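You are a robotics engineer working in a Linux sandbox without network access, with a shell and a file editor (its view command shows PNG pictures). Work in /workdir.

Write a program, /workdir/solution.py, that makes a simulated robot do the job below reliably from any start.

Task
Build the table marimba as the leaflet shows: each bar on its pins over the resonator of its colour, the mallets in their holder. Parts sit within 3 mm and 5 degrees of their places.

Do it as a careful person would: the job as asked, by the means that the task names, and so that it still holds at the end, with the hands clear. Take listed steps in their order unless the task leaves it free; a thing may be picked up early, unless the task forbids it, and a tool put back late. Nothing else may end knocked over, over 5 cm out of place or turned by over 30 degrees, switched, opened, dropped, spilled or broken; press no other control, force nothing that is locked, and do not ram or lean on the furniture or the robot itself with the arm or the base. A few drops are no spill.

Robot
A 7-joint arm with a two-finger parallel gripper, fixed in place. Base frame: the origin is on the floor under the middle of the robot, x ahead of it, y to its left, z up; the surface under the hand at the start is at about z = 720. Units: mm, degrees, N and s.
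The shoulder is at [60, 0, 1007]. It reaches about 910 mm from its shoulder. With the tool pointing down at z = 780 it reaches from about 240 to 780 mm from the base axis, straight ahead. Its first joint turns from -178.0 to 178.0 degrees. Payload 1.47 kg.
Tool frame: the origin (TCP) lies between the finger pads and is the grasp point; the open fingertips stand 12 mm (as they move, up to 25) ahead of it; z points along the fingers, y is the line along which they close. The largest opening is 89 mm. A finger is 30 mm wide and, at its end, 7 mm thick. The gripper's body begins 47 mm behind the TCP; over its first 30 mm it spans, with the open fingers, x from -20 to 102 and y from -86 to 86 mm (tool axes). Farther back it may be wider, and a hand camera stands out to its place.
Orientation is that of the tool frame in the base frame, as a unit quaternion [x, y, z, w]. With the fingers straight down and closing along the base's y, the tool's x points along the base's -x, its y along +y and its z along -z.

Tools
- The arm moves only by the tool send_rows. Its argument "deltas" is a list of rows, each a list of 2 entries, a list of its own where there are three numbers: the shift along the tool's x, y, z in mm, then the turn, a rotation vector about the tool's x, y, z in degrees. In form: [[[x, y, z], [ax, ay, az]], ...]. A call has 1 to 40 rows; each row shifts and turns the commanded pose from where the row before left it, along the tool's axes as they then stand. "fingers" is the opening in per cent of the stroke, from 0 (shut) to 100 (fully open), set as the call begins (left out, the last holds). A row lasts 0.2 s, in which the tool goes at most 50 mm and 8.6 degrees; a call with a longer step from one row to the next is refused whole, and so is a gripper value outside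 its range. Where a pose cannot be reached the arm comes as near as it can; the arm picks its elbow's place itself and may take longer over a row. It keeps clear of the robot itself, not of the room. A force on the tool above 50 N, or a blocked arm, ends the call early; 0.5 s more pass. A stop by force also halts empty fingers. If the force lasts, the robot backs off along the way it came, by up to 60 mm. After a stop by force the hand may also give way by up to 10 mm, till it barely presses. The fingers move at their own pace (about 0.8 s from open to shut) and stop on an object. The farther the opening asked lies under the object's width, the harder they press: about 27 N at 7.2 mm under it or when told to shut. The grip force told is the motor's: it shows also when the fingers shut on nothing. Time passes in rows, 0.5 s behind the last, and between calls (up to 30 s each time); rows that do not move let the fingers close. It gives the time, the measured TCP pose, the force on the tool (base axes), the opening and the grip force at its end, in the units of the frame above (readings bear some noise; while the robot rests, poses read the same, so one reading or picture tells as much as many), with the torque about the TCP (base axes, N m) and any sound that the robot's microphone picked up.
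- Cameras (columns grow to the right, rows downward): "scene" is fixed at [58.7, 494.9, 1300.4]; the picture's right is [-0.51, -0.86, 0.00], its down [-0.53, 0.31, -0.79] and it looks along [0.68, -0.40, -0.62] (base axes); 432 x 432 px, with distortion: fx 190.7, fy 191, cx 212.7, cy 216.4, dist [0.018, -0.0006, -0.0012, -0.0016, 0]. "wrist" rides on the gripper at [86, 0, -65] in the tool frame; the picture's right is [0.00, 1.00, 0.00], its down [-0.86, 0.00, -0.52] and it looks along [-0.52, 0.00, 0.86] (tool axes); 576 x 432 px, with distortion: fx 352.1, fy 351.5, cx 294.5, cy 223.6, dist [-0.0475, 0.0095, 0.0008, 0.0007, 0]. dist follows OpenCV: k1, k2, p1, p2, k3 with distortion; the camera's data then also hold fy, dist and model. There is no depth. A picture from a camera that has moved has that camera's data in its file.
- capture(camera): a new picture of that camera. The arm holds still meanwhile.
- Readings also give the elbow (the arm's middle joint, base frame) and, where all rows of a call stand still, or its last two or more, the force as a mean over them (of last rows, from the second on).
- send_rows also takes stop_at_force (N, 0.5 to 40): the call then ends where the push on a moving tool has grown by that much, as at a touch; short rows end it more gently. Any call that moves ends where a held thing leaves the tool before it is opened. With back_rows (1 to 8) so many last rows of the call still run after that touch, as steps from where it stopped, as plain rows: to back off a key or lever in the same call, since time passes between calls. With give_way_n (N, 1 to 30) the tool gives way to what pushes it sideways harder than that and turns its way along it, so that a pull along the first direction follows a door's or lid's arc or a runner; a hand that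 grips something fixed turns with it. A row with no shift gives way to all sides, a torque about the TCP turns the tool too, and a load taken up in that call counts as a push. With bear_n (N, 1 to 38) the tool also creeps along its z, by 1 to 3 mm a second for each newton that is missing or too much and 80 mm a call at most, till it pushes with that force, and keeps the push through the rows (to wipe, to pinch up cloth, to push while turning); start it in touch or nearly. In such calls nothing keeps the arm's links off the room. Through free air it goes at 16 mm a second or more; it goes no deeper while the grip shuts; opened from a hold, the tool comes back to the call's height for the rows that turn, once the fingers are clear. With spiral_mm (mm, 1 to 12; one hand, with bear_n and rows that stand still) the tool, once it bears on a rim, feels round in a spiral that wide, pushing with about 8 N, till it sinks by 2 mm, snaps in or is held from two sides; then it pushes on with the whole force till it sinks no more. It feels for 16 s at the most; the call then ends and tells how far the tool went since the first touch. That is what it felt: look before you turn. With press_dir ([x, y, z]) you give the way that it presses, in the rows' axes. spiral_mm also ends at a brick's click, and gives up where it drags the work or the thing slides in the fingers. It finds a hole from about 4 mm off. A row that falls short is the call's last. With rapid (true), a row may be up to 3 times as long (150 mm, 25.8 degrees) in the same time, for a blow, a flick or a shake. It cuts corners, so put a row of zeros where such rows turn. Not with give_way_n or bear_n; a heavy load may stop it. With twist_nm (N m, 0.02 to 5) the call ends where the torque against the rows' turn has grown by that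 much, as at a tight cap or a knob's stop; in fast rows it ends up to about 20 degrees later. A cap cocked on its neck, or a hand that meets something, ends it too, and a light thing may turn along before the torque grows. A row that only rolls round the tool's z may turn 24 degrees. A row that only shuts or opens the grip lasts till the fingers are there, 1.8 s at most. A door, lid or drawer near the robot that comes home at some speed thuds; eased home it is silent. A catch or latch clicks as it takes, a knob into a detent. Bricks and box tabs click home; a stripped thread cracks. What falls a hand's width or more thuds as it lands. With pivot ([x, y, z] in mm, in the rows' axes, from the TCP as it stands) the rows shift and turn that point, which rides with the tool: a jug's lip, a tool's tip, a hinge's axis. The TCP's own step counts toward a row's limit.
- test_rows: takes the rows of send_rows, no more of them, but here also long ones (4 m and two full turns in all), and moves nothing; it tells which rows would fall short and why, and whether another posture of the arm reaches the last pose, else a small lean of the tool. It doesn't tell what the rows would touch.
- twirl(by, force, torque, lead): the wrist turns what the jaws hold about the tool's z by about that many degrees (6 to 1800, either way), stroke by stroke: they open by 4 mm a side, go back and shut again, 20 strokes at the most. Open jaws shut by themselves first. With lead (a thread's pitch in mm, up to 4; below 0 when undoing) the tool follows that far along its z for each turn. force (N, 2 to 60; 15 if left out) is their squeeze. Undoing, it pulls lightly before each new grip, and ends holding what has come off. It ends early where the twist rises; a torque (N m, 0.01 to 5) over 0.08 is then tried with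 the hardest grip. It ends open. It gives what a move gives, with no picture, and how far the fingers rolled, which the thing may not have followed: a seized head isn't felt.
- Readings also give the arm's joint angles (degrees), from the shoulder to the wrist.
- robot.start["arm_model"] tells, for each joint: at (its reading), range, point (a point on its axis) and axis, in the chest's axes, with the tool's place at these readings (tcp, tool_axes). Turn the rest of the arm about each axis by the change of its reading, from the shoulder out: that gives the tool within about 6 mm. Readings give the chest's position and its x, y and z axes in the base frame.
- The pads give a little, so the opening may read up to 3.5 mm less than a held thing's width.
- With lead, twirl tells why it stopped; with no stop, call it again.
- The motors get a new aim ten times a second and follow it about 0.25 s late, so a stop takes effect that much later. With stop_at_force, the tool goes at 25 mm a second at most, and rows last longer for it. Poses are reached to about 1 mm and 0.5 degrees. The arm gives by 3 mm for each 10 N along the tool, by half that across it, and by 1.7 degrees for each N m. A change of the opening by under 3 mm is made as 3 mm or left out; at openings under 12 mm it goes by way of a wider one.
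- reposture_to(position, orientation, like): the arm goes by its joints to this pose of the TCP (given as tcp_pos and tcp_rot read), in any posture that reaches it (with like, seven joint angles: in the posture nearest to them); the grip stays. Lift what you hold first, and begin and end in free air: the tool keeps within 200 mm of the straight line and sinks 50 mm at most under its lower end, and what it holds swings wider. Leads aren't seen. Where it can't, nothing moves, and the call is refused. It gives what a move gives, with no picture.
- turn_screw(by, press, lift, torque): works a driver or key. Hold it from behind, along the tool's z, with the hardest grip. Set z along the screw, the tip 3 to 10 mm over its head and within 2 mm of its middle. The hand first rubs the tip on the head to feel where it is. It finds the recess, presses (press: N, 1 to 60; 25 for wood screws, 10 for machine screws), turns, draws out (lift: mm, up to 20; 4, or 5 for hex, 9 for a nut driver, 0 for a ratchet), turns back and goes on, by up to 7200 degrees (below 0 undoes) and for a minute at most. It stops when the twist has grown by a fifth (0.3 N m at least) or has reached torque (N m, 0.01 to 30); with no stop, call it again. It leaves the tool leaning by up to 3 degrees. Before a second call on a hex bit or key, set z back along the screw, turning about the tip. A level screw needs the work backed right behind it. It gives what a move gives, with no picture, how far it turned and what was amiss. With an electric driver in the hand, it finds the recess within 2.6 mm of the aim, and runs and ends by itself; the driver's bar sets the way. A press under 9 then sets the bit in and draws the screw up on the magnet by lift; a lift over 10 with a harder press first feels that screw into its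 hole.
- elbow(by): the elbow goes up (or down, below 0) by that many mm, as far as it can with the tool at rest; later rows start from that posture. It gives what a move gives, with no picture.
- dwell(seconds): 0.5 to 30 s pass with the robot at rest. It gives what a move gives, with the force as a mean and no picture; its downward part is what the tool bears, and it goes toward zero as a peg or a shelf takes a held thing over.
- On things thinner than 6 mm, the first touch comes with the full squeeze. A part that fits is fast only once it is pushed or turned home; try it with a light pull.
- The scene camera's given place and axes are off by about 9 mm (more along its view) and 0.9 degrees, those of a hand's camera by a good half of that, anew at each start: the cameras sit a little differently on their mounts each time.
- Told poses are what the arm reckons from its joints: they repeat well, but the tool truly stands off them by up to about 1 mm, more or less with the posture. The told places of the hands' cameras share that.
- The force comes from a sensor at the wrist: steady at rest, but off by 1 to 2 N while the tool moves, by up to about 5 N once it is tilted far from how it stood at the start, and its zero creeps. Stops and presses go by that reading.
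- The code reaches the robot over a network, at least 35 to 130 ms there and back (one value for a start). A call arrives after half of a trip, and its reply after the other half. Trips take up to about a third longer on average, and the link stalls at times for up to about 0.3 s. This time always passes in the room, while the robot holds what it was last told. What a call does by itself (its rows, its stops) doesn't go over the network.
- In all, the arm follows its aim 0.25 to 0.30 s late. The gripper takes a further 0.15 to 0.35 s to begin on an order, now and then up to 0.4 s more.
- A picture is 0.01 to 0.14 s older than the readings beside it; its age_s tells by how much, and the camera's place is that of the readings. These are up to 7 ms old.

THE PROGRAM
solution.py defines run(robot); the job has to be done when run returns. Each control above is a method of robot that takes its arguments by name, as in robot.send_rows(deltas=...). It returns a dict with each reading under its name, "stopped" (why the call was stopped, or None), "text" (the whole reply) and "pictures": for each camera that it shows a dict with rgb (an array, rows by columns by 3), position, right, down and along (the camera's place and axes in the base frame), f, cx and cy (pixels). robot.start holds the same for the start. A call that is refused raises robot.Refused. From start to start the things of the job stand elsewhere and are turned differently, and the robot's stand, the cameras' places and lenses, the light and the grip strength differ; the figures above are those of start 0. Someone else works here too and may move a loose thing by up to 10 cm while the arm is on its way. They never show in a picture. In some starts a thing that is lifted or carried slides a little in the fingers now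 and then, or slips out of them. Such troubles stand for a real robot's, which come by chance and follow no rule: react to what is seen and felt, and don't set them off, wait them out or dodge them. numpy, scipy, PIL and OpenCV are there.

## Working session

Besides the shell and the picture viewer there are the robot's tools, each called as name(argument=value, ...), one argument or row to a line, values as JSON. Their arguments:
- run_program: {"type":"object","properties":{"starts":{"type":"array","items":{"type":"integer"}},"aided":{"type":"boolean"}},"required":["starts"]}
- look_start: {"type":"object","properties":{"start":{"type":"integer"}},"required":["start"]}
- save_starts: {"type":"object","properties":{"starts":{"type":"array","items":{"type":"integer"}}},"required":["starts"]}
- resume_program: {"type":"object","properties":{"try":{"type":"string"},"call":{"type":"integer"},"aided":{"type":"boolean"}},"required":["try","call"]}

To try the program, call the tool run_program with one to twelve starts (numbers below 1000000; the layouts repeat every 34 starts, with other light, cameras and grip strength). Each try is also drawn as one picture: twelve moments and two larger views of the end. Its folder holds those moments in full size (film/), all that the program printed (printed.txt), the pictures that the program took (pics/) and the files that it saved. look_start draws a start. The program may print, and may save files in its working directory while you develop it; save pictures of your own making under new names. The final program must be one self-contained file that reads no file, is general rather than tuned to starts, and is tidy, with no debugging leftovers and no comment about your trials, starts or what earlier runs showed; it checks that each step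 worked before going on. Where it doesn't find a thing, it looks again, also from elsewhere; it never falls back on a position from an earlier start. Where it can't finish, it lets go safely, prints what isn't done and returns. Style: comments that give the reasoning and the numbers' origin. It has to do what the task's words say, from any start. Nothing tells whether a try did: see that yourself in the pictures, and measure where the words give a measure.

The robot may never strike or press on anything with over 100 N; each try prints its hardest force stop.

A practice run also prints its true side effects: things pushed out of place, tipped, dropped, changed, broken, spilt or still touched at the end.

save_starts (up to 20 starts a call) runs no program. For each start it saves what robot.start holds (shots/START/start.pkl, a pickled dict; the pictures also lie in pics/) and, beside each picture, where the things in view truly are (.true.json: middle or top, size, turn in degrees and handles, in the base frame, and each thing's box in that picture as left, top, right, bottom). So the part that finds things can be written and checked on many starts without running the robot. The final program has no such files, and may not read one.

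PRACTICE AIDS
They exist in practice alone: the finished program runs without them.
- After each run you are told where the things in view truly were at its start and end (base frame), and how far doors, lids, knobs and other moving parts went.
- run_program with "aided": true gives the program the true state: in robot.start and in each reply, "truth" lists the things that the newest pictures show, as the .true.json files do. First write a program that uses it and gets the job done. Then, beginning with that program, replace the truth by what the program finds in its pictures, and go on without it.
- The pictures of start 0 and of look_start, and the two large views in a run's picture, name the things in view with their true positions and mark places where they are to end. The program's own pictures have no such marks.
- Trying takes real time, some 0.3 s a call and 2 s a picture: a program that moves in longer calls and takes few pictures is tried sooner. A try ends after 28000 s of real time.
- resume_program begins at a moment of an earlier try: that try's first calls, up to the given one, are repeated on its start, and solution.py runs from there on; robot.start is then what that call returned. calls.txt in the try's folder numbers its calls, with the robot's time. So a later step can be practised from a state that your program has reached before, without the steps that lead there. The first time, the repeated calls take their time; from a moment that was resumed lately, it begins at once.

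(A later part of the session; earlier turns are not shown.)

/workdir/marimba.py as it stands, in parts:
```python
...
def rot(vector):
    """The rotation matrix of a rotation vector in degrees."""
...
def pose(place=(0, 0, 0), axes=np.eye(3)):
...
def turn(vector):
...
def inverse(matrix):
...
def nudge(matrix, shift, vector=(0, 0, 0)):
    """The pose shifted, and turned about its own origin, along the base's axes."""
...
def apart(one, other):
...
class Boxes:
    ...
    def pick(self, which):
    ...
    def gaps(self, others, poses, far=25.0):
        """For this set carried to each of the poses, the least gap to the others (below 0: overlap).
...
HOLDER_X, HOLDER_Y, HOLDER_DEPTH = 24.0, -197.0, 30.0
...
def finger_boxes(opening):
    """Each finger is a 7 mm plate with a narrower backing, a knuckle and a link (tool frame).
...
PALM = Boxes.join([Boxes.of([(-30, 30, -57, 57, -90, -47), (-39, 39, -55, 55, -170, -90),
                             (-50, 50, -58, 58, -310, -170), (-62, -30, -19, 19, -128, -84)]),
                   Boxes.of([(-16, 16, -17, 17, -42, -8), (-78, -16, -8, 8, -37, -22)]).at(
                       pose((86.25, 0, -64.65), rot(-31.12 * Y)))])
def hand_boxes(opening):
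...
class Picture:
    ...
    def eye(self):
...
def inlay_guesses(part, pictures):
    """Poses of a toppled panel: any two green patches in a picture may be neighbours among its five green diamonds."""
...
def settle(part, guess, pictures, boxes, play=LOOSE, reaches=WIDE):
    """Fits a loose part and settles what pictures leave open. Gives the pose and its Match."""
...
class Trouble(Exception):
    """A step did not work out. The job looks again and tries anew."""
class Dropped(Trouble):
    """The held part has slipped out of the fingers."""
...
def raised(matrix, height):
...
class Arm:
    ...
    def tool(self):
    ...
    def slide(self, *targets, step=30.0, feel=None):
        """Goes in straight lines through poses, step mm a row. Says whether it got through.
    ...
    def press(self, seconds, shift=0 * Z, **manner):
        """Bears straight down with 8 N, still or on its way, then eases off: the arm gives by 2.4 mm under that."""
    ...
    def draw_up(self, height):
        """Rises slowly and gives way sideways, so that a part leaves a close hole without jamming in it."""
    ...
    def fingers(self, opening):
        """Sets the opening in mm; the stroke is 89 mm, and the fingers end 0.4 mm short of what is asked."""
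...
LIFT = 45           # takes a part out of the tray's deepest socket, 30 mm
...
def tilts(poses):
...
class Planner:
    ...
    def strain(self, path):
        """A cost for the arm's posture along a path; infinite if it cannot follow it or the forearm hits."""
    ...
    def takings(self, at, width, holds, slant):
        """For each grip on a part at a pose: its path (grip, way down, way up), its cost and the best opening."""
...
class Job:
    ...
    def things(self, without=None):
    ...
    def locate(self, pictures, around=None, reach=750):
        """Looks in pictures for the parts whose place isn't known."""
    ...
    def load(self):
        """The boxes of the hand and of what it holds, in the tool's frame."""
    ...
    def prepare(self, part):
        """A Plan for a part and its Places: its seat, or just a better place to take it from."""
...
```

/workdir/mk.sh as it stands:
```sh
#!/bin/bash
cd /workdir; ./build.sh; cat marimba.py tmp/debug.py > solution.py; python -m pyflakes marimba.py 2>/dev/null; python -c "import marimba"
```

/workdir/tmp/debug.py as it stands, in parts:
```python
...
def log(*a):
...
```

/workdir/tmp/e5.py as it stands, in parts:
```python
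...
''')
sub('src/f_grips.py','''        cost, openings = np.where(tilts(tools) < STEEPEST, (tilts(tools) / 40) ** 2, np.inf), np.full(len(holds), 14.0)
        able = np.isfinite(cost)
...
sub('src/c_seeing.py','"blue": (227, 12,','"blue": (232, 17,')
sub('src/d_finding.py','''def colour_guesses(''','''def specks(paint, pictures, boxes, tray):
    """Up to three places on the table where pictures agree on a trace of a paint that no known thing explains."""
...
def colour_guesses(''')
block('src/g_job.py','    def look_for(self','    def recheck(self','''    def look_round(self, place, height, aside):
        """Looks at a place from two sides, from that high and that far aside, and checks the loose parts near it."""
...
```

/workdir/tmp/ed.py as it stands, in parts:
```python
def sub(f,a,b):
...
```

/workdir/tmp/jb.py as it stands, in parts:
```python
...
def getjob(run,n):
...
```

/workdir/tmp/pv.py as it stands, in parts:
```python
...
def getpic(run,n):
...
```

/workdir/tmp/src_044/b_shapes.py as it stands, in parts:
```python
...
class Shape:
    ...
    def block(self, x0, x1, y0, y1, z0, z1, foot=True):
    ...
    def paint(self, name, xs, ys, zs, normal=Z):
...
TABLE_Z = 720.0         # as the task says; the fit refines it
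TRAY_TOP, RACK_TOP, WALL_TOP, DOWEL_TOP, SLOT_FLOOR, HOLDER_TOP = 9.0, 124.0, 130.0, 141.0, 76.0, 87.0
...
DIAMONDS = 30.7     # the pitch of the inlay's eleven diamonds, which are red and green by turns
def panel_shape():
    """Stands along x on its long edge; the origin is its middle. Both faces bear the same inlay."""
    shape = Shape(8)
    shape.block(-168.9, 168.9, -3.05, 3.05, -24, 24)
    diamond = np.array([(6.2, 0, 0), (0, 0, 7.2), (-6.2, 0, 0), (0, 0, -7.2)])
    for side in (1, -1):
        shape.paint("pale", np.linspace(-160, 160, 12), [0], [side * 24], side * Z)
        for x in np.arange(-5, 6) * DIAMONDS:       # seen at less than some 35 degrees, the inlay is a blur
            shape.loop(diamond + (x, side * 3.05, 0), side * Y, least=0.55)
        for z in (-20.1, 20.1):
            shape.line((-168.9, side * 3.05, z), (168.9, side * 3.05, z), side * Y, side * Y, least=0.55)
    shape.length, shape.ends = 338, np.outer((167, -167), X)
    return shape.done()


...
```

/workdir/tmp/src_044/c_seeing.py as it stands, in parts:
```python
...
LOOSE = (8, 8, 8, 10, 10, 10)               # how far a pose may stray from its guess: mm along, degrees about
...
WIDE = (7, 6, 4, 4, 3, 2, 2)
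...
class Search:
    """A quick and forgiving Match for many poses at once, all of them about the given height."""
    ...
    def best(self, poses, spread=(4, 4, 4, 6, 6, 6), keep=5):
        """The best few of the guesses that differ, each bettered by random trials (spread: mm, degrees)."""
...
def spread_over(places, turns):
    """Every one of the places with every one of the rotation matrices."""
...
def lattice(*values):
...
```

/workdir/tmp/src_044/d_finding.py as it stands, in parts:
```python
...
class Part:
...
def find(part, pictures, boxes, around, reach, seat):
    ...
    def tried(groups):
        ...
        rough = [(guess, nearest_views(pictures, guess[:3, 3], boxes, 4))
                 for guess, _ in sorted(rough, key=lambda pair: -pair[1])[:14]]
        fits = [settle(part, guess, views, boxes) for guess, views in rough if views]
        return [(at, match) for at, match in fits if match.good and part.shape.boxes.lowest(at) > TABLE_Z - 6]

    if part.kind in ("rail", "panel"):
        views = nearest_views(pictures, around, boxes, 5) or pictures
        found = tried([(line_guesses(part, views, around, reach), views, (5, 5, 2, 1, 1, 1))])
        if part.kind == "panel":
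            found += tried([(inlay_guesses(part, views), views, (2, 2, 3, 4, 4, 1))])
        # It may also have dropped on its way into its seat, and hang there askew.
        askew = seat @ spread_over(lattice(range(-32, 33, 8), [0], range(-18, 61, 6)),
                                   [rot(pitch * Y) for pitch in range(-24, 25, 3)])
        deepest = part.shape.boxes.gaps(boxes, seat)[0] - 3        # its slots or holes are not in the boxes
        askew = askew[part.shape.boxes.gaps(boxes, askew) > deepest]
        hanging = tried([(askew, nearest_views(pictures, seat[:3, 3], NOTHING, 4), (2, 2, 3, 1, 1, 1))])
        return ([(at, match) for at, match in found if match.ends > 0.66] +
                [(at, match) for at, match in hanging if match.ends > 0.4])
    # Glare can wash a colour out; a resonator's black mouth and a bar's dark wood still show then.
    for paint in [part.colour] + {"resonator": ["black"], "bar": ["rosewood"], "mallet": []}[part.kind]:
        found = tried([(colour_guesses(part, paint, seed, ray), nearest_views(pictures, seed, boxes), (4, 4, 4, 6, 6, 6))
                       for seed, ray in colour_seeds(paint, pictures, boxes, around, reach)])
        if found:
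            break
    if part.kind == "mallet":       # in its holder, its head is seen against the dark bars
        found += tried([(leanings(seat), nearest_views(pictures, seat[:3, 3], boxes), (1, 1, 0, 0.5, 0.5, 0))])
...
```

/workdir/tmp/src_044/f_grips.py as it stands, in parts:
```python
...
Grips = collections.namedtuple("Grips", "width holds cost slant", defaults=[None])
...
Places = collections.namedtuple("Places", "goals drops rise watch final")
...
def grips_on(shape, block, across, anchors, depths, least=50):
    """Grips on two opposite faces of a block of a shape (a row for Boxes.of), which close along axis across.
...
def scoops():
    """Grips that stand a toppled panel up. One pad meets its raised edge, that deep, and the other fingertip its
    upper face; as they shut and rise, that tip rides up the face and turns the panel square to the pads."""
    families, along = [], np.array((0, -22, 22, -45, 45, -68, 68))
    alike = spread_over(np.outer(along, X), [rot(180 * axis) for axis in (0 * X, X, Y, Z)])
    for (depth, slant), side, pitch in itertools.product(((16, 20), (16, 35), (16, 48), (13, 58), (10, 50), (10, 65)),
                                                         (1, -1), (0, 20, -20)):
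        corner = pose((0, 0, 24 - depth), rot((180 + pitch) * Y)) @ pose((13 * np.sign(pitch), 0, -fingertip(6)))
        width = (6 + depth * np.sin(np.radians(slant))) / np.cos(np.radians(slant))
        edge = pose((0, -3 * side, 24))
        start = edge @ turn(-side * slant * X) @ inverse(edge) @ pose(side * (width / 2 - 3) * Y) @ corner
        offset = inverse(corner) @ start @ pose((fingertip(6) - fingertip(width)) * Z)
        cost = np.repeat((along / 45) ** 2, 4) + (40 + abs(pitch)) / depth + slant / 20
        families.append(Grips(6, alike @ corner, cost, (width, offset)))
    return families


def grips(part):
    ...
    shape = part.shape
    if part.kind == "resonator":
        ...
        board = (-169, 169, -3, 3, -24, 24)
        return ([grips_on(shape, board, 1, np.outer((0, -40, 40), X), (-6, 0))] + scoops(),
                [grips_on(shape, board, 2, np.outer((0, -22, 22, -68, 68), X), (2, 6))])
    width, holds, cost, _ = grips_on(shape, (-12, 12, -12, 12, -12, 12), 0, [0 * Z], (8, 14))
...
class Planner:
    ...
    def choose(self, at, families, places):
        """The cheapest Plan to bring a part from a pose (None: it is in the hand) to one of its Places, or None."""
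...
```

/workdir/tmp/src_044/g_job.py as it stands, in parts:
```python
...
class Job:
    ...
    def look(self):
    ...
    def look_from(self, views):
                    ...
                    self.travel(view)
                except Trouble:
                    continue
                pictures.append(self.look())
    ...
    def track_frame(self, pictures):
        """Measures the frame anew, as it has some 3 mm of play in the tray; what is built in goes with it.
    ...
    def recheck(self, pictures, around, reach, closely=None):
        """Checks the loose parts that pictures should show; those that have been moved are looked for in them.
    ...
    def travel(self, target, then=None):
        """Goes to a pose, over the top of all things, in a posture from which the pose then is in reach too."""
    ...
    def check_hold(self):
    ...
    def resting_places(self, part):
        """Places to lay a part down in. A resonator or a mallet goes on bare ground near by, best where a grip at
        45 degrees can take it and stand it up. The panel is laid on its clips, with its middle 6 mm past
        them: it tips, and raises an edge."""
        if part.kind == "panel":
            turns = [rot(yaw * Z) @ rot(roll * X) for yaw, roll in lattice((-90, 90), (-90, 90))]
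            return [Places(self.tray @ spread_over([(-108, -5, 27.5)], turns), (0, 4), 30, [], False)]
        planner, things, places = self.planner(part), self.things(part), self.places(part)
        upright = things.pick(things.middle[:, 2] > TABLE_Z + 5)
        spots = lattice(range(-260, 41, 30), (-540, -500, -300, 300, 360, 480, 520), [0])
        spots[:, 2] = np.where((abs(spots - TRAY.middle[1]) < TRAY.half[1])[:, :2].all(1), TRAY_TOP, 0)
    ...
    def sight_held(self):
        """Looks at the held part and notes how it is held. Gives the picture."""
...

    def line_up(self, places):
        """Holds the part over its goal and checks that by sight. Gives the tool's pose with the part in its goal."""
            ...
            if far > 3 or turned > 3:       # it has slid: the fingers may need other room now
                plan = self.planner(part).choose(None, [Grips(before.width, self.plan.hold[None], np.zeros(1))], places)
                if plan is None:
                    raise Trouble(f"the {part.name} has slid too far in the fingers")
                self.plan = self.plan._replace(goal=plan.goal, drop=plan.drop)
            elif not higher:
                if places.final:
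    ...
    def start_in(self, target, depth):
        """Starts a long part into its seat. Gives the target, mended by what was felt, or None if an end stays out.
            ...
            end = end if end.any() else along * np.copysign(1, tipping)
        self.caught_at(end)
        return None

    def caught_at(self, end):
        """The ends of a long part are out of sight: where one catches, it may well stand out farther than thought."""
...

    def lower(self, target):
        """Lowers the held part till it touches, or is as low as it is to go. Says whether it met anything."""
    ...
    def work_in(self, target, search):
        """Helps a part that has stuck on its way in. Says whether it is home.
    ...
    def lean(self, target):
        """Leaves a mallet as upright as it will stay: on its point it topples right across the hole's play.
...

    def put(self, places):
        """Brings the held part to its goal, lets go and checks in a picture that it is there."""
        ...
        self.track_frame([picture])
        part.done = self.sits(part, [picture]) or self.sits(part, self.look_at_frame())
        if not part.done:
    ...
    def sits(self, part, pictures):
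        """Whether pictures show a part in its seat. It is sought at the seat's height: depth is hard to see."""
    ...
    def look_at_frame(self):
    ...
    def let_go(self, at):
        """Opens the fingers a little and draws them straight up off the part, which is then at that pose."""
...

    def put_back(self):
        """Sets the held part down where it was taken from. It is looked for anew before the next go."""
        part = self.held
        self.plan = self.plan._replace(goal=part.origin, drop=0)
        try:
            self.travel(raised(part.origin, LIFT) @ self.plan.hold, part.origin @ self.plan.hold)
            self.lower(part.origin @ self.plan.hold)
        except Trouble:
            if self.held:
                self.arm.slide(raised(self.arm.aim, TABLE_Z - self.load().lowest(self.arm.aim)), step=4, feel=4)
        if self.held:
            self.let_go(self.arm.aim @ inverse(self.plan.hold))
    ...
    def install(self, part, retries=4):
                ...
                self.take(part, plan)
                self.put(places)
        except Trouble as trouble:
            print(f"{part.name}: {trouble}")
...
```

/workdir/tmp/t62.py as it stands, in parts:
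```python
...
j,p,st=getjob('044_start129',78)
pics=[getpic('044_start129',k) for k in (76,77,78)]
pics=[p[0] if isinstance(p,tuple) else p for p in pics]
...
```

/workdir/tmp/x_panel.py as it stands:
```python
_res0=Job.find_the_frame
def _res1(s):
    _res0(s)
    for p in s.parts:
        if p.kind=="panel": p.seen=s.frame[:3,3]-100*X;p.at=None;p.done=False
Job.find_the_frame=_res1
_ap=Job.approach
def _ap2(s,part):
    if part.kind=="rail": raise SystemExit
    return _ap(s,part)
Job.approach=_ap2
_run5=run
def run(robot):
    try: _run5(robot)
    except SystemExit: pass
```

```bash
cd /workdir/tmp; export OMP_NUM_THREADS=1 OPENBLAS_NUM_THREADS=1; sed -i "s#getpic('044#getpic('/workdir/runs/044#" t62.py; python t62.py
```

```text
1803
1.55 [-49.3  -8.5  74.4] [-0.01 -0.93  0.37 -0.74  0.25  0.63] False 0.45 1.0 0.42 526 [-14.98]
1.54 [-48.6 -17.3  83.1] [ 0.   -0.94  0.34 -0.78  0.21  0.58] False 0.56 0.57 0.38 535 [-13.54]
1.51 [-48.8 -14.   85.4] [-0.01 -0.92  0.38 -0.63  0.3   0.72] False 0.77 0.09 0.45 559 [-4.18]
1.49 [-48.3 -16.8  82.3] [ 0.03 -0.94  0.33 -0.86  0.14  0.49] False 0.4 0.7 0.38 468 [-17.53]
1.42 [-54.8 -74.4 114.8] [-0.01 -0.93  0.37 -0.91  0.16  0.39] False 0.46 0.71 0.24 418 [-3.08]
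1.4 [-48.9 -14.1  81.7] [-0.01 -0.93  0.36  0.44  0.33  0.84] False 0.55 0.85 0.42 554 [-6.01]
Plan(cost=np.float64(7.601356318626243), width=np.int64(48), opening=np.float64(62.0), hold=array([[-0.94, -0.  ,  0.34, -7.28],
       [-0.34, -0.  , -0.94, 20.  ],
       [ 0.  , -1.  ,  0.  ,  0.  ],
       [ 0.  ,  0.  ,  0.  ,  1.  ]]), slant=None, path=array([[[  0.26,   0.68,   0.69, 410.32],
        [  0.79,   0.26,  -0.56,  18.05],
        [ -0.56,   0.69,  -0.47, 804.11],
        [  0.  ,   0.  ,   0.  ,   1.  ]],

       [[  0.26,   0.68,   0.69, 393.11],
        [  0.79,   0.26,  -0.56,  31.98],
        [ -0.56,   0.69,  -0.47, 815.74],
        [  0.  ,   0.  ,   0.  ,   1.  ]],

       [[  0.26,   0.68,   0.69, 375.91],
        [  0.79,   0.26,  -0.56,  45.9 ],
        [ -0.56,   0.69,  -0.47, 827.36],
        [  0.  ,   0.  ,   0.  ,   1.  ]],

       [[  0.26,   0.68,   0.69, 358.71],
        [  0.79,   0.26,  -0.56,  59.83],
        [ -0.56,   0.69,  -0.47, 838.99],
        [  0.  ,   0.  ,   0.  ,   1.  ]],

       [[  0.26,   0.68,   0.69, 410.32],
        [  0.79,   0.26,  -0.56,  18.05],
        [ -0.56,   0.69,  -0.47, 826.61],
        [  0.  ,   0.  ,   0.  ,   1.  ]],

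       [[  0.26,   0.68,   0.69, 410.32],
        [  0.79,   0.26,  -0.56,  18.05],
        [ -0.56,   0.69,  -0.47, 849.11],
        [  0.  ,   0.  ,   0.  ,   1.  ]]]), goal=array([[ -0.  ,   0.  ,  -1.  , 366.31],
       [ -1.  ,   0.  ,   0.  ,   9.73],
       [  0.  ,   1.  ,   0.  , 747.35],
       [  0.  ,   0.  ,   0.  ,   1.  ]]), drop=np.float64(0.0))
```

```bash
cd /workdir/tmp; export OMP_NUM_THREADS=1 OPENBLAS_NUM_THREADS=1; cat > t62.py <<'E'
from jb import *
j,p,st=getjob('044_start129',78)
pics=[getpic('/workdir/runs/044_start129',k)[0] for k in (76,77,78)]
part=j.p['panel'];part.at=None;part.done=False
boxes=j.things()
g=inlay_guesses(part,pics);print(len(g),LOOSE,WIDE)
s=Search(part.shape,pics,boxes,np.median(g[:,2,3]))
for gg,sc in zip(*s.best(g,(2,2,3,4,4,1),4)):
  at=gg
  for k in range(4):
    at,m=settle(part,at,pics,boxes)
    print(round(sc,2),(inverse(j.tray)@at)[:3,3].round(1),(inverse(j.tray)@at)[:3,:2].T.round(2).ravel(),m.good,round(m.edges,2),round(m.paint,2),round(m.ends,2),m.count,part.shape.boxes.gaps(boxes,at))
    if m.good: part.at=at
if part.at is not None: pl=j.prepare(part)[0];print(pl and (pl.cost,pl.width))
E
python t62.py; sed -n '/^def fit/,/^class /p' ../src/c_seeing.py
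```

```text
1803 (8, 8, 8, 10, 10, 10) (7, 6, 4, 4, 3, 2, 2)
1.55 [-49.3  -8.5  74.4] [-0.01 -0.93  0.37 -0.74  0.25  0.63] False 0.45 1.0 0.42 526 [-14.98]
1.55 [-49.2  -7.9  76. ] [-0.01 -0.93  0.38 -0.75  0.25  0.61] False 0.44 0.89 0.44 525 [-15.48]
1.55 [-49.2  -7.3  80.6] [-0.01 -0.93  0.38 -0.78  0.24  0.58] False 0.6 0.56 0.38 530 [-10.87]
1.55 [-49.2  -6.4  80.7] [-0.01 -0.93  0.37 -0.78  0.24  0.58] False 0.61 0.56 0.37 527 [-10.28]
1.54 [-48.6 -17.3  83.1] [ 0.   -0.94  0.34 -0.78  0.21  0.58] False 0.56 0.57 0.38 535 [-13.54]
1.54 [-49.4 -16.3  84.9] [-0.01 -0.93  0.37 -0.78  0.24  0.58] False 0.63 0.58 0.36 540 [-6.7]
1.54 [-49.4 -16.4  84.8] [-0.01 -0.93  0.37 -0.78  0.24  0.58] False 0.62 0.58 0.33 540 [-6.61]
1.54 [-49.4 -16.4  84.8] [-0.01 -0.93  0.37 -0.78  0.24  0.58] False 0.62 0.58 0.31 540 [-6.62]
1.51 [-48.8 -14.   85.4] [-0.01 -0.92  0.38 -0.63  0.3   0.72] False 0.77 0.09 0.45 559 [-4.18]
1.51 [-48.9 -14.4  85.7] [-0.01 -0.93  0.37 -0.62  0.29  0.72] False 0.78 0.09 0.45 565 [-2.26]
1.51 [-48.9 -14.4  85.7] [-0.01 -0.93  0.37 -0.62  0.29  0.72] False 0.78 0.09 0.45 565 [-2.26]
1.51 [-48.9 -14.4  85.7] [-0.01 -0.93  0.37 -0.63  0.29  0.72] False 0.79 0.09 0.43 565 [-2.34]
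1.42 [-54.8 -74.4 114.8] [-0.01 -0.93  0.37 -0.91  0.16  0.39] False 0.46 0.71 0.24 418 [-3.08]
1.42 [-55.2 -76.7 116.6] [-0.01 -0.92  0.38 -0.91  0.17  0.38] False 0.4 0.93 0.14 413 [-1.37]
1.42 [-54.4 -80.6 116.2] [-0.01 -0.93  0.37 -0.9   0.17  0.4 ] False 0.5 0.83 0.41 414 [-3.64]
1.42 [-54.7 -81.  117. ] [-0.01 -0.93  0.37 -0.9   0.17  0.39] False 0.47 0.75 0.32 411 [-3.14]
def fit(shape, guess, pictures, boxes, reaches=WIDE, play=LOOSE, axes=np.eye(3)):
    """Moves a shape till its edges lie on those of the pictures."""
    at = guess
    for reach in reaches:
        hiding = Boxes.join([boxes, shape.boxes.at(at)])
        points, offsets, change = (np.concatenate(part) for part in
                                   zip(*(picture.measure(shape, at, hiding, reach) for picture in pictures)))
        pull = (np.array(difference(at, guess)) @ axes).ravel()
        step = robust_step(pose_rows(points, change, at[:3, 3], axes), offsets, reach,
                           1 / np.square(play, dtype=float), pull)
        at = nudge(at, axes @ step[:3], axes @ step[3:])
    return at


class Match:
```

```bash
cd /workdir/tmp; export OMP_NUM_THREADS=1 OPENBLAS_NUM_THREADS=1; grep -n -A4 "^def spots_showing" ../src/c_seeing.py; cat > e1.py <<'E'
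from ed import *
sub('src/b_shapes.py','''        shape.paint("pale", np.linspace(-160, 160, 12), [0], [side * 24], side * Z)
''','''        shape.paint("pale", np.linspace(-160, 160, 12), [0], [side * 24], side * Z)
        shape.paint("pale", np.arange(-4.5, 5, 3) * DIAMONDS, [side * 3.05], (-13, 13), side * Y)
''')
sub('src/d_finding.py','''        if part.kind == "panel":
            found += tried([(inlay_guesses(part, views), views, (2, 2, 3, 4, 4, 1))])
''','''        toppled = tried([(inlay_guesses(part, views), views, (2, 2, 3, 4, 4, 1))]) if part.kind == "panel" else []
''')
sub('src/d_finding.py','in hanging if match.ends','in hanging + toppled if match.ends')
sub('src/f_grips.py','''        return ([grips_on(shape, board, 1, np.outer((0, -40, 40), X), (-6, 0))] + scoops(),
                [grips_on(shape, board, 2, np.outer((0, -22, 22, -68, 68), X), (2, 6))])''','''        return ([grips_on(shape, board, 1, np.outer((0, -40, 40), X), (-6, 0))],
                scoops() + [grips_on(shape, board, 2, np.outer((0, -22, 22, -68, 68), X), (2, 6))])''')
sub('src/g_job.py','''        45 degrees can take it and stand it up. The panel is laid on its clips, with its middle 6 mm past
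        them: it tips, and raises an edge."""
        if part.kind == "panel":
            turns = [rot(yaw * Z) @ rot(roll * X) for yaw, roll in lattice((-90, 90), (-90, 90))]
            return [Places(self.tray @ spread_over([(-108, -5, 27.5)], turns), (0, 4), 30, [], False)]
        planner, things, places = self.planner(part), self.things(part), self.places(part)
        upright = things.pick(things.middle[:, 2] > TABLE_Z + 5)
''','''        45 degrees can take it and stand it up. The panel is stood on its edge beside its clips. If it is held by
        its edges it is laid on them, with its middle 6 mm past them: it tips, and raises an edge."""
        planner, things, places = self.planner(part), self.things(part), self.places(part)
        upright = things.pick(things.middle[:, 2] > TABLE_Z + 5)
        if part.kind == "panel":
            standing, lying = (self.tray @ spread_over(spots, [rot(yaw * Z) @ rot(roll * X) for yaw, roll in
                                                               lattice((-90, 90), rolls)])
                               for spots, rolls in ((lattice((-100, -147), (-5, -25, 15), [TRAY_TOP + 24]), (0, 180)),
                                                    ([(-108, -5, 27.5)], (-90, 90))))
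            gaps = part.shape.boxes.gaps(upright, standing, 6)
            return [Places(standing[gaps == gaps.max()], (0,), 30, [], False), Places(lying, (0, 4), 30, [], False)]
''')
sub('src/g_job.py','''    def line_up(self, places):''','''    def replanned(self, places):
        """The Plan to bring the part to one of its Places as it is now held, or None."""
        grip = Grips(self.plan.width, self.plan.hold[None], np.zeros(1))
        plan = self.planner(self.held).choose(None, [grip], places)
        return plan and self.plan._replace(goal=plan.goal, drop=plan.drop)

    def line_up(self, places):''')
sub('src/g_job.py','''                plan = self.planner(part).choose(None, [Grips(before.width, self.plan.hold[None], np.zeros(1))], places)
                if plan is None:
                    raise Trouble(f"the {part.name} has slid too far in the fingers")
                self.plan = self.plan._replace(goal=plan.goal, drop=plan.drop)
''','''                # Edge on, the panel does not show its new hold well enough for its slots. It has to be taken anew.
                plan = None if part.kind == "panel" and places.final else self.replanned(places)
                if plan is None:
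                    raise Trouble(f"the {part.name} has slid too far in the fingers")
                self.plan = plan
''')
block('src/g_job.py','''        self.caught_at(end)
        return None
''','''    def lower(self, target):''','''        # The ends are out of sight: where one catches, it may well stand out farther than thought.
        self.plan = self.plan._replace(hold=inverse(nudge(self.plan.goal, 1.5 * end)) @ self.plan.goal @ self.plan.hold)
        return None

    def hangs_askew(self):
        """Whether the panel has gone in with one end only. In a weak grip it turns without a torque to tell of it."""
        if self.held.kind != "panel":
            return False
        self.sight_held()
        return abs((self.arm.aim @ inverse(self.plan.hold))[2, 0]) > 0.05       # 54 mm of slot make a slope of 0.16

''')
E
python e1.py; sed -n '/def start_in/,/def lean/p' ../src/g_job.py; cat ed.py
```

```text
28:def spots_showing(spots, eye):
29-    return facing(spots[:, :3], spots[:, 3:6], eye) > 0.25
30-
31-
32-def told_pose(data):
    def start_in(self, target, depth):
        """Starts a long part into its seat. Gives the target, mended by what was felt, or None if an end stays out.

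        An end that lands beside its slot or dowel makes hardly any force, since the part turns in the fingers at
        0.4 N m, but it shows in the torque. That end is rubbed about in steps of 1.5 mm, less than its play.
        """
        arm = self.arm
        free, along, end = arm.wrench, self.plan.goal[:3, 0], np.zeros(3)
        for back, aside in ((0, 0), (1.5, 0), (0, 1.5), (0, -1.5), (1.5, -1.5), (1.5, 1.5), (3, 0)):
            tried = nudge(target, aside * np.cross(Z, end) - back * end)
            arm.slide(raised(tried, way_in(self.held) - depth), step=2)
            self.check_hold()
            force, torque = arm.wrench - free
            tipping = np.cross(Z, torque) @ along
            if force[2] < 3 and abs(tipping) < 0.15:
                return tried
            end = end if end.any() else along * np.copysign(1, tipping)
        # The ends are out of sight: where one catches, it may well stand out farther than thought.
        self.plan = self.plan._replace(hold=inverse(nudge(self.plan.goal, 1.5 * end)) @ self.plan.goal @ self.plan.hold)
        return None

    def hangs_askew(self):
        """Whether the panel has gone in with one end only. In a weak grip it turns without a torque to tell of it."""
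        if self.held.kind != "panel":
            return False
        self.sight_held()
        return abs((self.arm.aim @ inverse(self.plan.hold))[2, 0]) > 0.05       # 54 mm of slot make a slope of 0.16

    def lower(self, target):
        """Lowers the held part till it touches, or is as low as it is to go. Says whether it met anything."""
        arm, drop = self.arm, self.plan.drop
        above = arm.aim[2, 3] - target[2, 3]
        end = raised(target, drop or -4)
        if above > 14:
            arm.slide(raised(target, above - 2), step=3)
        if above - drop < 14 or arm.slide(raised(end, 10), step=4.5, feel=7):
            arm.slide(end, step=2, feel=6)
        self.check_hold()
        return arm.tool[2, 3] > end[2, 3] + 0.7

    def work_in(self, target, search):
        """Helps a part that has stuck on its way in. Says whether it is home.

        On a taper it needs only a push and a hand that gives way; on a rim the hand has to search.
        """
        arm = self.arm
        for manner in [{"give_way_n": 2}] + search * [{"spiral_mm": 3}]:
            # A part that has missed its hole stands 11 mm too high at the least.
            left = arm.tool[2, 3] - target[2, 3] - self.plan.drop
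            if left > 4.5 and (self.held.kind != "mallet" or left < HOLDER_DEPTH - 2):     # a point would only skid
                arm.press(min(1.5 + left / 12, 8), **manner)
                self.check_hold()
        left = arm.tool[2, 3] - target[2, 3] - self.plan.drop
        if self.plan.drop and left < -1:
            arm.slide(raised(arm.aim, -left), step=4)
        return left < 6

    def lean(self, target):
def sub(f,a,b):
    f='/workdir/'+f; s=open(f).read(); assert s.count(a)==1,(f,a,s.count(a)); open(f,'w').write(s.replace(a,b))
def block(f,a,b,new):
    f='/workdir/'+f; s=open(f).read(); assert s.count(a)==1,(f,a,s.count(a)); i=s.index(a); j=s.index(b,i+1) if b else len(s); open(f,'w').write(s[:i]+new+s[j:])
```

```bash
cd /workdir/tmp; export OMP_NUM_THREADS=1 OPENBLAS_NUM_THREADS=1; cat > e1.py <<'E'
from ed import *
sub('src/g_job.py','''        arm = self.arm
        for manner in [{"give_way_n": 2}] + search * [{"spiral_mm": 3}]:
            # A part that has missed its hole stands 11 mm too high at the least.
            left = arm.tool[2, 3] - target[2, 3] - self.plan.drop
            if left > 4.5 and (self.held.kind != "mallet" or left < HOLDER_DEPTH - 2):     # a point would only skid
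                arm.press(min(1.5 + left / 12, 8), **manner)
                self.check_hold()
''','''        arm, askew = self.arm, self.hangs_askew()
        for manner in [{"give_way_n": 2}] + search * [{"spiral_mm": 3}]:
            # A part that has missed its hole stands 11 mm too high at the least. A mallet's point would only skid.
            left = arm.tool[2, 3] - target[2, 3] - self.plan.drop
            if left > 4.5 and not askew and (self.held.kind != "mallet" or left < HOLDER_DEPTH - 2):
                arm.press(min(1.5 + left / 12, 8), **manner)
                self.check_hold()
                askew = self.hangs_askew()
''')
sub('src/g_job.py','        return left < 6\n','        return left < 6 and not askew\n')
block('src/g_job.py','    def put(self, places):','''        part.done = self.sits(part, [picture])''','''    def put_aside(self, places):
        """Lays the held part down to take it anew, and sees where it has come to rest."""
        part = self.held
        self.lower(self.line_up(places))
        self.let_go(self.plan.goal)
        part.moves += 1
        if part.kind == "panel":        # that takes pictures from the side
            part.at = None
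        else:
            self.recheck([self.look()], part.seen, 150, part)

    def put(self, places):
        """Brings the held part to its seat, lets go and checks in a picture that it is there."""
        part, arm = self.held, self.arm
        for attempt in range(1 if part.kind == "panel" else 5):     # a panel that has caught has turned in the fingers
            target = self.line_up(places)
            height = arm.aim[2, 3]
            # The panel's slant is hard to see, so one end may meet its slot some mm after the other.
            for depth in {"panel": (4, 10), "rail": (4,)}.get(part.kind, ()):
                target = None if target is None else self.start_in(target, depth)
            borne = target is None or self.lower(target) or part.kind in ("resonator", "mallet")
            if target is not None and borne and self.work_in(target, attempt > 0):
                break
            arm.draw_up(height - arm.tool[2, 3])
            self.check_hold()
            if not borne:
                raise Trouble(f"nothing bears the {part.name}, so it is not held as it seemed")
            if attempt % 2:
                self.look_at_frame()
        else:
            raise Trouble(f"the {part.name} does not go in")
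        if part.kind == "mallet":
            self.lean(target)
        self.let_go(self.plan.goal)
        picture = self.look()
        self.track_frame([picture])
''')
block('src/g_job.py','    def put_back(self):','''        except Trouble:
            if self.held:''','''    def put_back(self):
        """Sets the held part down where it was taken from, or the panel on its edge. It is then looked for anew."""
        part = self.held
        self.plan = self.plan._replace(goal=part.origin, drop=0)
        if part.kind == "panel":
            self.plan = self.replanned(self.resting_places(part)[0]) or self.plan
        target = self.plan.goal @ self.plan.hold
        try:
            self.travel(raised(target, LIFT), target)
            self.lower(target)
''')
sub('src/g_job.py','''                self.put(places)
''','''                self.put(places) if places.final else self.put_aside(places)
''')
E
python e1.py; cd ..; ./mk.sh; cd tmp; python t62.py | tail -9; sed -i 's/j.prepare(part)/j.prepare(part)/' t59.py; python t59.py | tail -28; grep -n "places(self, part)" -A12 ../src/g_job.py | head -16
```

```text
1.6 [-47.5 -14.9  82.9] [-0.01 -0.93  0.37 -0.5   0.32  0.81] True 0.89 0.69 0.8 541 [-2.74]
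1.6 [-47.5 -14.9  82.9] [-0.01 -0.93  0.37 -0.5   0.32  0.81] True 0.89 0.69 0.78 541 [-2.75]
1.6 [-47.5 -14.9  82.9] [-0.01 -0.93  0.37 -0.5   0.32  0.81] True 0.89 0.69 0.78 541 [-2.76]
1.6 [-47.5 -14.9  82.9] [-0.01 -0.93  0.37 -0.5   0.32  0.81] True 0.89 0.69 0.82 541 [-2.76]
1.49 [-48.9 -14.1  81.7] [-0.01 -0.93  0.36  0.44  0.33  0.84] False 0.55 0.9 0.42 554 [-6.01]
1.49 [-48.9 -14.1  81.7] [-0.01 -0.93  0.36  0.44  0.33  0.84] False 0.56 0.9 0.44 554 [-6.]
1.49 [-48.9 -14.1  81.7] [-0.01 -0.93  0.37  0.44  0.33  0.84] False 0.55 0.9 0.49 554 [-6.]
1.49 [-48.9 -14.1  81.7] [-0.01 -0.93  0.37  0.44  0.33  0.84] False 0.56 0.9 0.49 554 [-6.]
None
[574.85 -33.93 719.8 ]
-108.5 39.8 47 c5.6 w6/41 [48.  0. -0.] [-0.  0. 33.] tilt 1 False 1.6
-102.7 26.2 -71 c9.1 w6/46 [-55.   0.  20.] [ 4.  0. 39.] tilt 24 False 2.0
-124 27 90 c4.5 w48/62 None [22. 21.  0.] tilt 0 False 0.7
-124 33 0 c0.9 w6/20 None [-4.  0. 25.] tilt 10 True 0.7
-108 25 -75 c10.6 w6/46 [-55.   0.  20.] [-18.   0.  39.] tilt 26 False 1.2
-108 22 -62 c7.5 w6/46 [-58.   0.   0.] [-0.  0. 36.] tilt 4 False 1.6
-110 22 70 c16.4 w6/43 [61.  0. 22.] [64.  0. 42.] tilt 21 False 0.2
-190 45 90 c10.0 w6/50 [65.  0. -0.] [-22.   0.  39.] tilt 25 False 0.6
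-275 3 90 None 0.3
0 140.5 90 c9.0 w6/50 [65.  0. -0.] [-0.  0. 39.] tilt 25 False 1.0
-140 33 -55 c8.5 w6/46 [-58.   0.   0.] [-22.   0.  36.] tilt 3 False 0.6
-100 20 -78 c12.3 w6/50 [-61.  -0.  22.] [ 4.  0. 42.] tilt 24 False 0.6
-138 24 -70 None 0.3
[474.57  65.04 719.22]
-108.5 39.8 47 c5.9 w6/41 [-48.   0.   0.] [ 0. -0. 33.] tilt 1 False 1.7
-102.7 26.2 -71 c9.1 w6/46 [ 55.   0. -20.] [-4.  0. 39.] tilt 24 False 2.0
-124 27 90 c4.9 w48/62 None [22. 21.  0.] tilt 0 False 1.8
-124 33 0 c1.0 w6/20 None [ 4.  0. 25.] tilt 10 True 0.8
-108 25 -75 c10.6 w6/46 [ 55.   0. -20.] [18.  0. 39.] tilt 26 False 1.4
-108 22 -62 c8.3 w6/50 [65.  0. -0.] [ 0. -0. 39.] tilt 3 False 1.8
-110 22 70 None 0.4
-190 45 90 c10.2 w6/50 [-65.   0.   0.] [22. -0. 39.] tilt 25 False 0.6
-275 3 90 None 0.3
0 140.5 90 c8.9 w6/50 [-65.   0.   0.] [ 0. -0. 39.] tilt 25 False 1.0
-140 33 -55 c8.8 w6/46 [58.  0. -0.] [22. -0. 36.] tilt 3 False 0.5
-100 20 -78 c12.2 w6/50 [ 61.  -0. -22.] [-4.  0. 42.] tilt 24 False 0.6
-138 24 -70 None 0.3
275:    def places(self, part):
276-        """The Places of a part's seat. Of twins, the first takes the farther seat unless it is at the nearer one."""
277-        def nearness(other):
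278-            return apply(inverse(self.frame), other.at[:3, 3])[0] if other.at is not None else 0
279-
280-        taken = [other for other in self.parts if other.name == part.name and other.done and other is not part]
281-        side = -np.sign(nearness(taken[0])) if taken else 1
282-        if not taken and part.at is not None and apart(part.at, seats(part, self.frame, -1)[0])[0] < 15:
283-            side = -1
284-        # A tube that is in its hole slides home by itself, so fingers held aslant may let go of it early.
285-        drops = (0, 5, 10, 15) if part.kind == "resonator" else (0,)
286-        goals, rise = seats(part, self.frame, side), way_in(part) + HOVER
287-        point = apply(raised(goals[0], rise), lattice((-6, 6), (-6, 6), [-147])) if part.kind == "mallet" else []
--
293:    def resting_places(self, part):
294-        """Places to lay a part down in. A resonator or a mallet goes on bare ground near by, best where a grip at
```

```bash
cd /workdir/tmp; export OMP_NUM_THREADS=1 OPENBLAS_NUM_THREADS=1; cat > e1.py <<'E'
from ed import *
sub('src/f_grips.py','np.array((0, -22, 22, -45, 45, -68, 68))','np.array((0, -22, 22, -45, 45, -68, 68, -100, 100, -135, 135))')
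E
python e1.py; cd ..; ./mk.sh; cd tmp; sed -i 's/print(pl and (pl.cost,pl.width))/print(pl and (pl.cost,pl.width,pl.opening,pl.hold.round(2),tilts(pl.path[0])))/' t62.py; python t62.py | tail -5;  python t59.py | tail -28 | cut -c1-90
```

```text
1.49 [-48.9 -14.1  81.7] [-0.01 -0.93  0.37  0.44  0.33  0.84] False 0.56 0.9 0.49 554 [-6.]
(np.float64(22.408272380626304), 6, np.float64(39.12682836633281), array([[ -0.94,   0.  ,   0.34, 138.66],
       [  0.  ,  -1.  ,   0.  ,  -0.  ],
       [  0.34,   0.  ,   0.94, -38.96],
       [  0.  ,   0.  ,   0.  ,   1.  ]]), np.float64(41.59467900780139))
[574.85 -33.93 719.8 ]
-108.5 39.8 47 c5.6 w6/41 [48.  0. -0.] [-0.  0. 33.] tilt 1 False 2.1
-102.7 26.2 -71 c9.1 w6/46 [-55.   0.  20.] [ 4.  0. 39.] tilt 24 False 1.7
-124 27 90 c4.5 w48/62 None [22. 21.  0.] tilt 0 False 0.7
-124 33 0 c0.9 w6/20 None [-4.  0. 25.] tilt 10 True 0.7
-108 25 -75 c10.6 w6/46 [-55.   0.  20.] [-18.   0.  39.] tilt 26 False 1.4
-108 22 -62 c7.5 w6/46 [-58.   0.   0.] [-0.  0. 36.] tilt 4 False 1.8
-110 22 70 c16.4 w6/43 [61.  0. 22.] [64.  0. 42.] tilt 21 False 0.2
-190 45 90 c10.0 w6/50 [65.  0. -0.] [-22.   0.  39.] tilt 25 False 0.7
-275 3 90 None 0.4
0 140.5 90 c9.0 w6/50 [65.  0. -0.] [-0.  0. 39.] tilt 25 False 1.3
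-140 33 -55 c8.5 w6/46 [-58.   0.   0.] [-22.   0.  36.] tilt 3 False 0.7
-100 20 -78 c12.3 w6/50 [-61.  -0.  22.] [ 4.  0. 42.] tilt 24 False 0.7
-138 24 -70 None 0.3
[474.57  65.04 719.22]
-108.5 39.8 47 c5.9 w6/41 [-48.   0.   0.] [ 0. -0. 33.] tilt 1 False 2.1
-102.7 26.2 -71 c9.1 w6/46 [ 55.   0. -20.] [-4.  0. 39.] tilt 24 False 1.9
-124 27 90 c4.9 w48/62 None [22. 21.  0.] tilt 0 False 1.8
-124 33 0 c1.0 w6/20 None [ 4.  0. 25.] tilt 10 True 0.8
-108 25 -75 c10.6 w6/46 [ 55.   0. -20.] [18.  0. 39.] tilt 26 False 1.4
-108 22 -62 c8.3 w6/50 [65.  0. -0.] [ 0. -0. 39.] tilt 3 False 1.8
-110 22 70 None 0.4
-190 45 90 c10.2 w6/50 [-65.   0.   0.] [22. -0. 39.] tilt 25 False 0.7
-275 3 90 None 0.3
0 140.5 90 c8.9 w6/50 [-65.   0.   0.] [ 0. -0. 39.] tilt 25 False 1.3
-140 33 -55 c8.8 w6/46 [58.  0. -0.] [22. -0. 36.] tilt 3 False 0.7
-100 20 -78 c12.2 w6/50 [ 61.  -0. -22.] [-4.  0. 42.] tilt 24 False 0.7
-138 24 -70 None 0.3
```

```bash
cd /workdir; export OMP_NUM_THREADS=1 OPENBLAS_NUM_THREADS=1; cat tmp/res.py; python tmp/res.py 044_start129 75 tmp/x_panel.py
```

```text
"""res.py RUN PIC [extra.py]: solution.py that resumes just before that picture, with the Job's state of then."""
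import sys,pickle,glob,os,re,numpy as np
run=glob.glob(f'/workdir/runs/{sys.argv[1]}*')[0];n=int(sys.argv[2]);start=re.search(r'start(\d+)',run).group(1)
calls=[l.split() for l in open(run+'/calls.txt') if l.strip() and l.split()[0].isdigit()]
caps=[int(c[0]) for c in calls if c[-1]=='capture']
st=pickle.load(open(f'{run}/p{n:03}.pkl','rb'));first=pickle.load(open(f'{run}/p010.pkl','rb'))
S=pickle.load(open(f'/workdir/shots/{int(start)%34}/start.pkl','rb'))
L=lambda a:None if a is None else np.asarray(a).tolist()
state=dict(scene=L(S['pictures']['scene']['position']),model={k:L(v) if not isinstance(v,str) else v for k,v in S['arm_model'].items()},chest=L(S['chest position']),E=L(st['E']),frame=L(st['frame']),tray=L(first['frame']),leaflet=L(st['leaflet']),parts=[(a,L(b),c) for a,b,c in st['parts']],aim=L(st['aim']),mount=L(st['mount']),miss=L(st['miss']),ov=run)
os.system('/workdir/mk.sh')
open('/workdir/solution.py','a').write(f'''
_ST={state!r};_OV=False
_A=lambda a: None if a is None else np.array(a)
def _resumed(self):
    self.mount_error,self.frame,self.tray,self.leaflet=(_A(_ST[k]) for k in ("E","frame","tray","leaflet"))
    pool=list(self.parts)
    for name,at,done in _ST["parts"]:
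        part=[p for p in pool if p.name==name][0];pool.remove(part);part.at,part.done=_A(at),done
    self.arm.aim=_A(_ST["aim"]);self.arm.mount=_A(_ST["mount"]);self.arm.miss=_A(_ST["miss"])
    for v in ((180,0,0),(0,180,0),(130,0,0),(0,130,0),(127,127,0),(127,-127,0))*4:
        self.arm.comparisons.append(np.c_[rot(v),X,Y,rot(v)@(self.arm.mount@inverse(MOUNT))[:3,3]+self.arm.miss])
    if _OV: self.overview=self.look_all_over()
Job.find_the_frame=_resumed
_loc=Job.locate
Job.locate=lambda s,pics,*a: pics and _loc(s,pics,*a)
_laf=Job.look_at_frame;_inst=Job.install;_sts=Job.sits
def _inst2(s,part,*a):
    if not part.done: Job.look_at_frame=_laf;Job.sits=_sts
    return _inst(s,part,*a)
Job.install=_inst2;Job.look_at_frame=lambda s:[];Job.sits=lambda *a:True
_run9=run
def run(robot):
    robot.start["arm_model"]=_ST["model"];robot.start["chest position"]=_ST["chest"];robot.start["pictures"]=dict(scene=dict(position=_ST["scene"]))
    _run9(robot)
'''+(open(sys.argv[3]).read() if len(sys.argv)>3 else ''))
print(os.path.basename(run),'call',caps[n-1]-1)
044_start129 call 306
```

resume_program(
  try="044_start129",
  call=306,
)

```text
start 129: the program ran to its end; ended at 702 s after 74 calls; force stops 0; side effects: none; picture: runs/045_start129/film.png
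truly, at the start (base frame, mm): red resonator middle [507.0, 209.0, 748.0], turned 1.0 degrees; red marimba bar middle [343.0, -300.0, 742.0], turned -90.0 degrees; orange resonator middle [542.0, -250.0, 777.0], turned -129.0 degrees; orange marimba bar middle [343.0, 255.0, 742.0], turned -90.0 degrees; yellow resonator middle [568.0, 431.0, 773.0], turned 172.0 degrees; yellow marimba bar middle [335.0, 490.0, 726.0], turned -101.0 degrees; green resonator middle [449.0, -365.0, 769.0], turned 43.0 degrees; green marimba bar middle [343.0, -245.0, 742.0], turned -90.0 degrees; teal resonator middle [553.0, 284.0, 765.0], turned -7.0 degrees; teal marimba bar middle [343.0, 420.0, 742.0], turned -90.0 degrees; blue resonator middle [534.0, -325.0, 761.0], turned -179.0 degrees; blue marimba bar middle [343.0, -355.0, 742.0], turned -90.0 degrees; purple resonator middle [490.0, 365.0, 757.0], turned -90.0 degrees; purple marimba bar middle [292.0, 345.0, 742.0], turned -110.0 degrees; inlaid front panel middle [351.0, 10.0, 753.0], turned -90.0 degrees; pin rail middle [307.0, 10.0, 745.0], turned -90.0 degrees
truly, at the end (base frame, mm): red resonator middle [474.0, 150.0, 805.0], turned -90.0 degrees; red marimba bar middle [343.0, -300.0, 742.0], turned -90.0 degrees; orange resonator middle [475.0, 105.0, 809.0], turned -90.0 degrees; orange marimba bar middle [343.0, 255.0, 742.0], turned -90.0 degrees; yellow resonator middle [475.0, 60.0, 813.0], turned 180.0 degrees; yellow marimba bar middle [335.0, 490.0, 726.0], turned -101.0 degrees; green resonator middle [475.0, 15.0, 817.0], turned -90.0 degrees; green marimba bar middle [343.0, -245.0, 742.0], turned -90.0 degrees; teal resonator middle [474.0, -29.0, 821.0], turned -90.0 degrees; teal marimba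 bar middle [343.0, 420.0, 742.0], turned -90.0 degrees; blue resonator middle [475.0, -75.0, 825.0], turned 90.0 degrees; blue marimba bar middle [343.0, -355.0, 742.0], turned -90.0 degrees; purple resonator middle [475.0, -119.0, 829.0], turned 180.0 degrees; purple marimba bar middle [292.0, 345.0, 742.0], turned -110.0 degrees; inlaid front panel middle [428.0, 0.0, 802.0], turned 89.0 degrees; pin rail middle [307.0, 10.0, 745.0], turned -90.0 degrees
panel: the hand finds no room to take the panel
panel: the hand finds no room to take the panel
panel: the hand finds no room to take the panel
panel: the hand finds no room to take the panel
panel: the hand finds no room to take the panel
panel: the hand finds no room to take the panel
Stopped: a step of the leaflet could not be finished
Not done: panel, rail, rail, red bar, orange bar, yellow bar, green bar, teal bar, blue bar, purple bar, mallet, mallet
```

```bash
cd /workdir; grep -v "swing\|  pic\|no free way" runs/045_start129/log.txt | head -60 | cut -c1-170
```

```text
[547]   FRAME 3 [-0.68  1.29 -0.07] total [-0.95  0.34  0.01]
[547]   located; missing []
[547] PANEL [427.  -0. 803.] NO PLAN
[547]   ! approach the hand finds no room to take the panel
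[574]   located; missing []
[574] PANEL [427.   0. 802.] NO PLAN
[574]   ! approach the hand finds no room to take the panel
[602]   located; missing []
[602] PANEL [427.   0. 802.] NO PLAN
[602]   ! approach the hand finds no room to take the panel
[630]   located; missing []
[630] PANEL [427.  -0. 802.] NO PLAN
[630]   ! approach the hand finds no room to take the panel
[657]   located; missing []
[657] PANEL [427.   0. 802.] NO PLAN
[657]   ! approach the hand finds no room to take the panel
[684]   located; missing []
[684] PANEL [427.  -0. 803.] NO PLAN
[684]   ! approach the hand finds no room to take the panel
[702] cpu 46 pictures 36
```

```bash
cd /workdir/tmp; export OMP_NUM_THREADS=1 OPENBLAS_NUM_THREADS=1; cat > t63.py <<'E'
from jb import *
j,p,st=getjob('044_start129',78)
st2=pickle.load(open('/workdir/runs/045_start129/p004.pkl','rb'))
pics=[getpic('/workdir/runs/045_start129',k)[0] for k in (1,2,3)]
j.frame=st2['frame']
for q,(n,at,d) in zip(j.parts,st2['parts']): q.at,q.done=at,d
part=j.p['panel'];part.at=None;part.done=False
j.locate(pics,j.frame[:3,3],250);print((inverse(j.frame)@part.at).round(2))
print(j.prepare(part)[0])
pl=j.planner(part)
for f in part.spare_grips+part.grips:
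    w,off=f.slant or (f.width,np.eye(4))
    tools=part.at@f.holds@off
    ok=tilts(tools)<66
    if not ok.any(): continue
    g=finger_boxes(w+7).gaps(pl.fixed,tools[ok]);h=PALM.gaps(pl.fixed,tools[ok]);m=np.minimum(g,h-3);k=m.argmax()
    paths,c,o=pl.takings(part.at,f.width,f.holds,f.slant)
    if m[k]>-1:
        kk=c.argmin()
        print(round(w),m[k].round(1),f.holds[ok][k][:3,3].round(),tilts(tools[ok][k]).round(),c.min().round(1),f.holds[kk][:3,3].round(),np.isfinite(c[kk]) and pl.strain(paths[kk][[0,3,5]]),(inverse(j.frame)@paths[kk,0])[:3,2].round(2))
E
python t63.py
```

```text
[[ -0.01  -0.5   -0.87 -46.68]
 [ -0.93   0.32  -0.18 -15.17]
 [  0.37   0.81  -0.46  82.67]
 [  0.     0.     0.     1.  ]]
None
32 19.9 [-22.   0.  36.] 64.0 2.6 [100.   0.  36.] inf [ 0.88 -0.18 -0.44]
32 22.0 [-26.   0.  39.] 58.0 2.1 [96.  0. 39.] inf [ 0.83  0.15 -0.54]
32 -0.5 [131.   0. -39.] 3.0 inf [ 4.  0. 39.] False [ 0.82 -0.49 -0.29]
32 19.9 [-22.  -0.  36.] 64.0 2.6 [100.  -0.  36.] inf [ 0.88 -0.18 -0.44]
32 -0.5 [131.  -0. -39.] 3.0 inf [-4.  0. 39.] False [0.04 0.66 0.75]
32 22.0 [-26.   0.  39.] 58.0 2.1 [96.  0. 39.] inf [ 0.83  0.15 -0.54]
21 22.0 [-4.  0. 42.] 65.0 2.7 [41.  0. 42.] inf [ 0.88  0.19 -0.43]
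21 22.0 [-4.  0. 42.] 65.0 2.7 [41.  0. 42.] inf [ 0.88  0.19 -0.43]
36 19.0 [-45.   0.  39.] 58.0 2.1 [100.   0.  39.] inf [ 0.82 -0.22 -0.53]
36 19.2 [-26.   0.  42.] 51.0 1.7 [96.  0. 42.] inf [ 0.77  0.11 -0.63]
36 19.0 [-45.  -0.  39.] 58.0 2.1 [100.  -0.  39.] inf [ 0.82 -0.22 -0.53]
36 19.2 [-26.   0.  42.] 51.0 1.7 [96.  0. 42.] inf [ 0.77  0.11 -0.63]
48 -0.2 [-25.  22.   0.] 31.0 inf [-15. -17.   0.] False [-0.26 -0.64  0.72]
```

```bash
cd /workdir; export OMP_NUM_THREADS=1 OPENBLAS_NUM_THREADS=1; cat > tmp/x_drop.py <<'E'
_DR=dict(left=8,rng=np.random.default_rng(SEED))
_put7=Job.put
def _put8(s,places):
    part=s.held
    if part.kind=="panel" and _DR["left"]:
        _DR["left"]-=1;r=_DR["rng"]
        s.line_up(places)
        part.moves=0;part.failed=[]
        if _DR["left"] in (7,3):
            log("TEST PUT BACK");raise Dropped("test put back")
        x=r.uniform(-135,-90);z=r.uniform(70,200)
        at=s.tray@pose((x,r.uniform(-8,3),z),rot(r.uniform(-3,3,3)+(0,r.choice([0,0,25,-15]),0))@rot(90*Z))
        at=min((at,at@turn(180*Z),at@turn(180*X),at@turn(180*Y)),key=lambda a:apart(a@s.plan.hold,s.arm.aim)[1])
        if z<175: at[0,3]=min(at[0,3],s.tray[0,3]-105)
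        if hand_boxes(30).gaps(s.things(),at@s.plan.hold)[0]<5: at[2,3]=s.tray[2,3]+190
        s.arm.slide(raised(s.arm.aim,15));mid=at@s.plan.hold;mid[2,3]=max(s.arm.aim[2,3],mid[2,3])
        s.arm.slide(mid,at@s.plan.hold,step=20)
        s.arm.fingers(30);s.held=None;part.seen=s.arm.tool[:3,3];s.plan=None
        s.arm.slide(raised(s.arm.aim,60))
        log("TEST DROP",round(x),round(z));raise Dropped("test")
    _put7(s,places)
Job.put=_put8
_inst5=Job.install
Job.install=lambda s,p,*a:_inst5(s,p,4)
E
cat tmp/x_panel.py <(sed 's/SEED/3/' tmp/x_drop.py) > tmp/x_.py; python tmp/res.py 044_start129 38 tmp/x_.py
```

```text
044_start129 call 180
```

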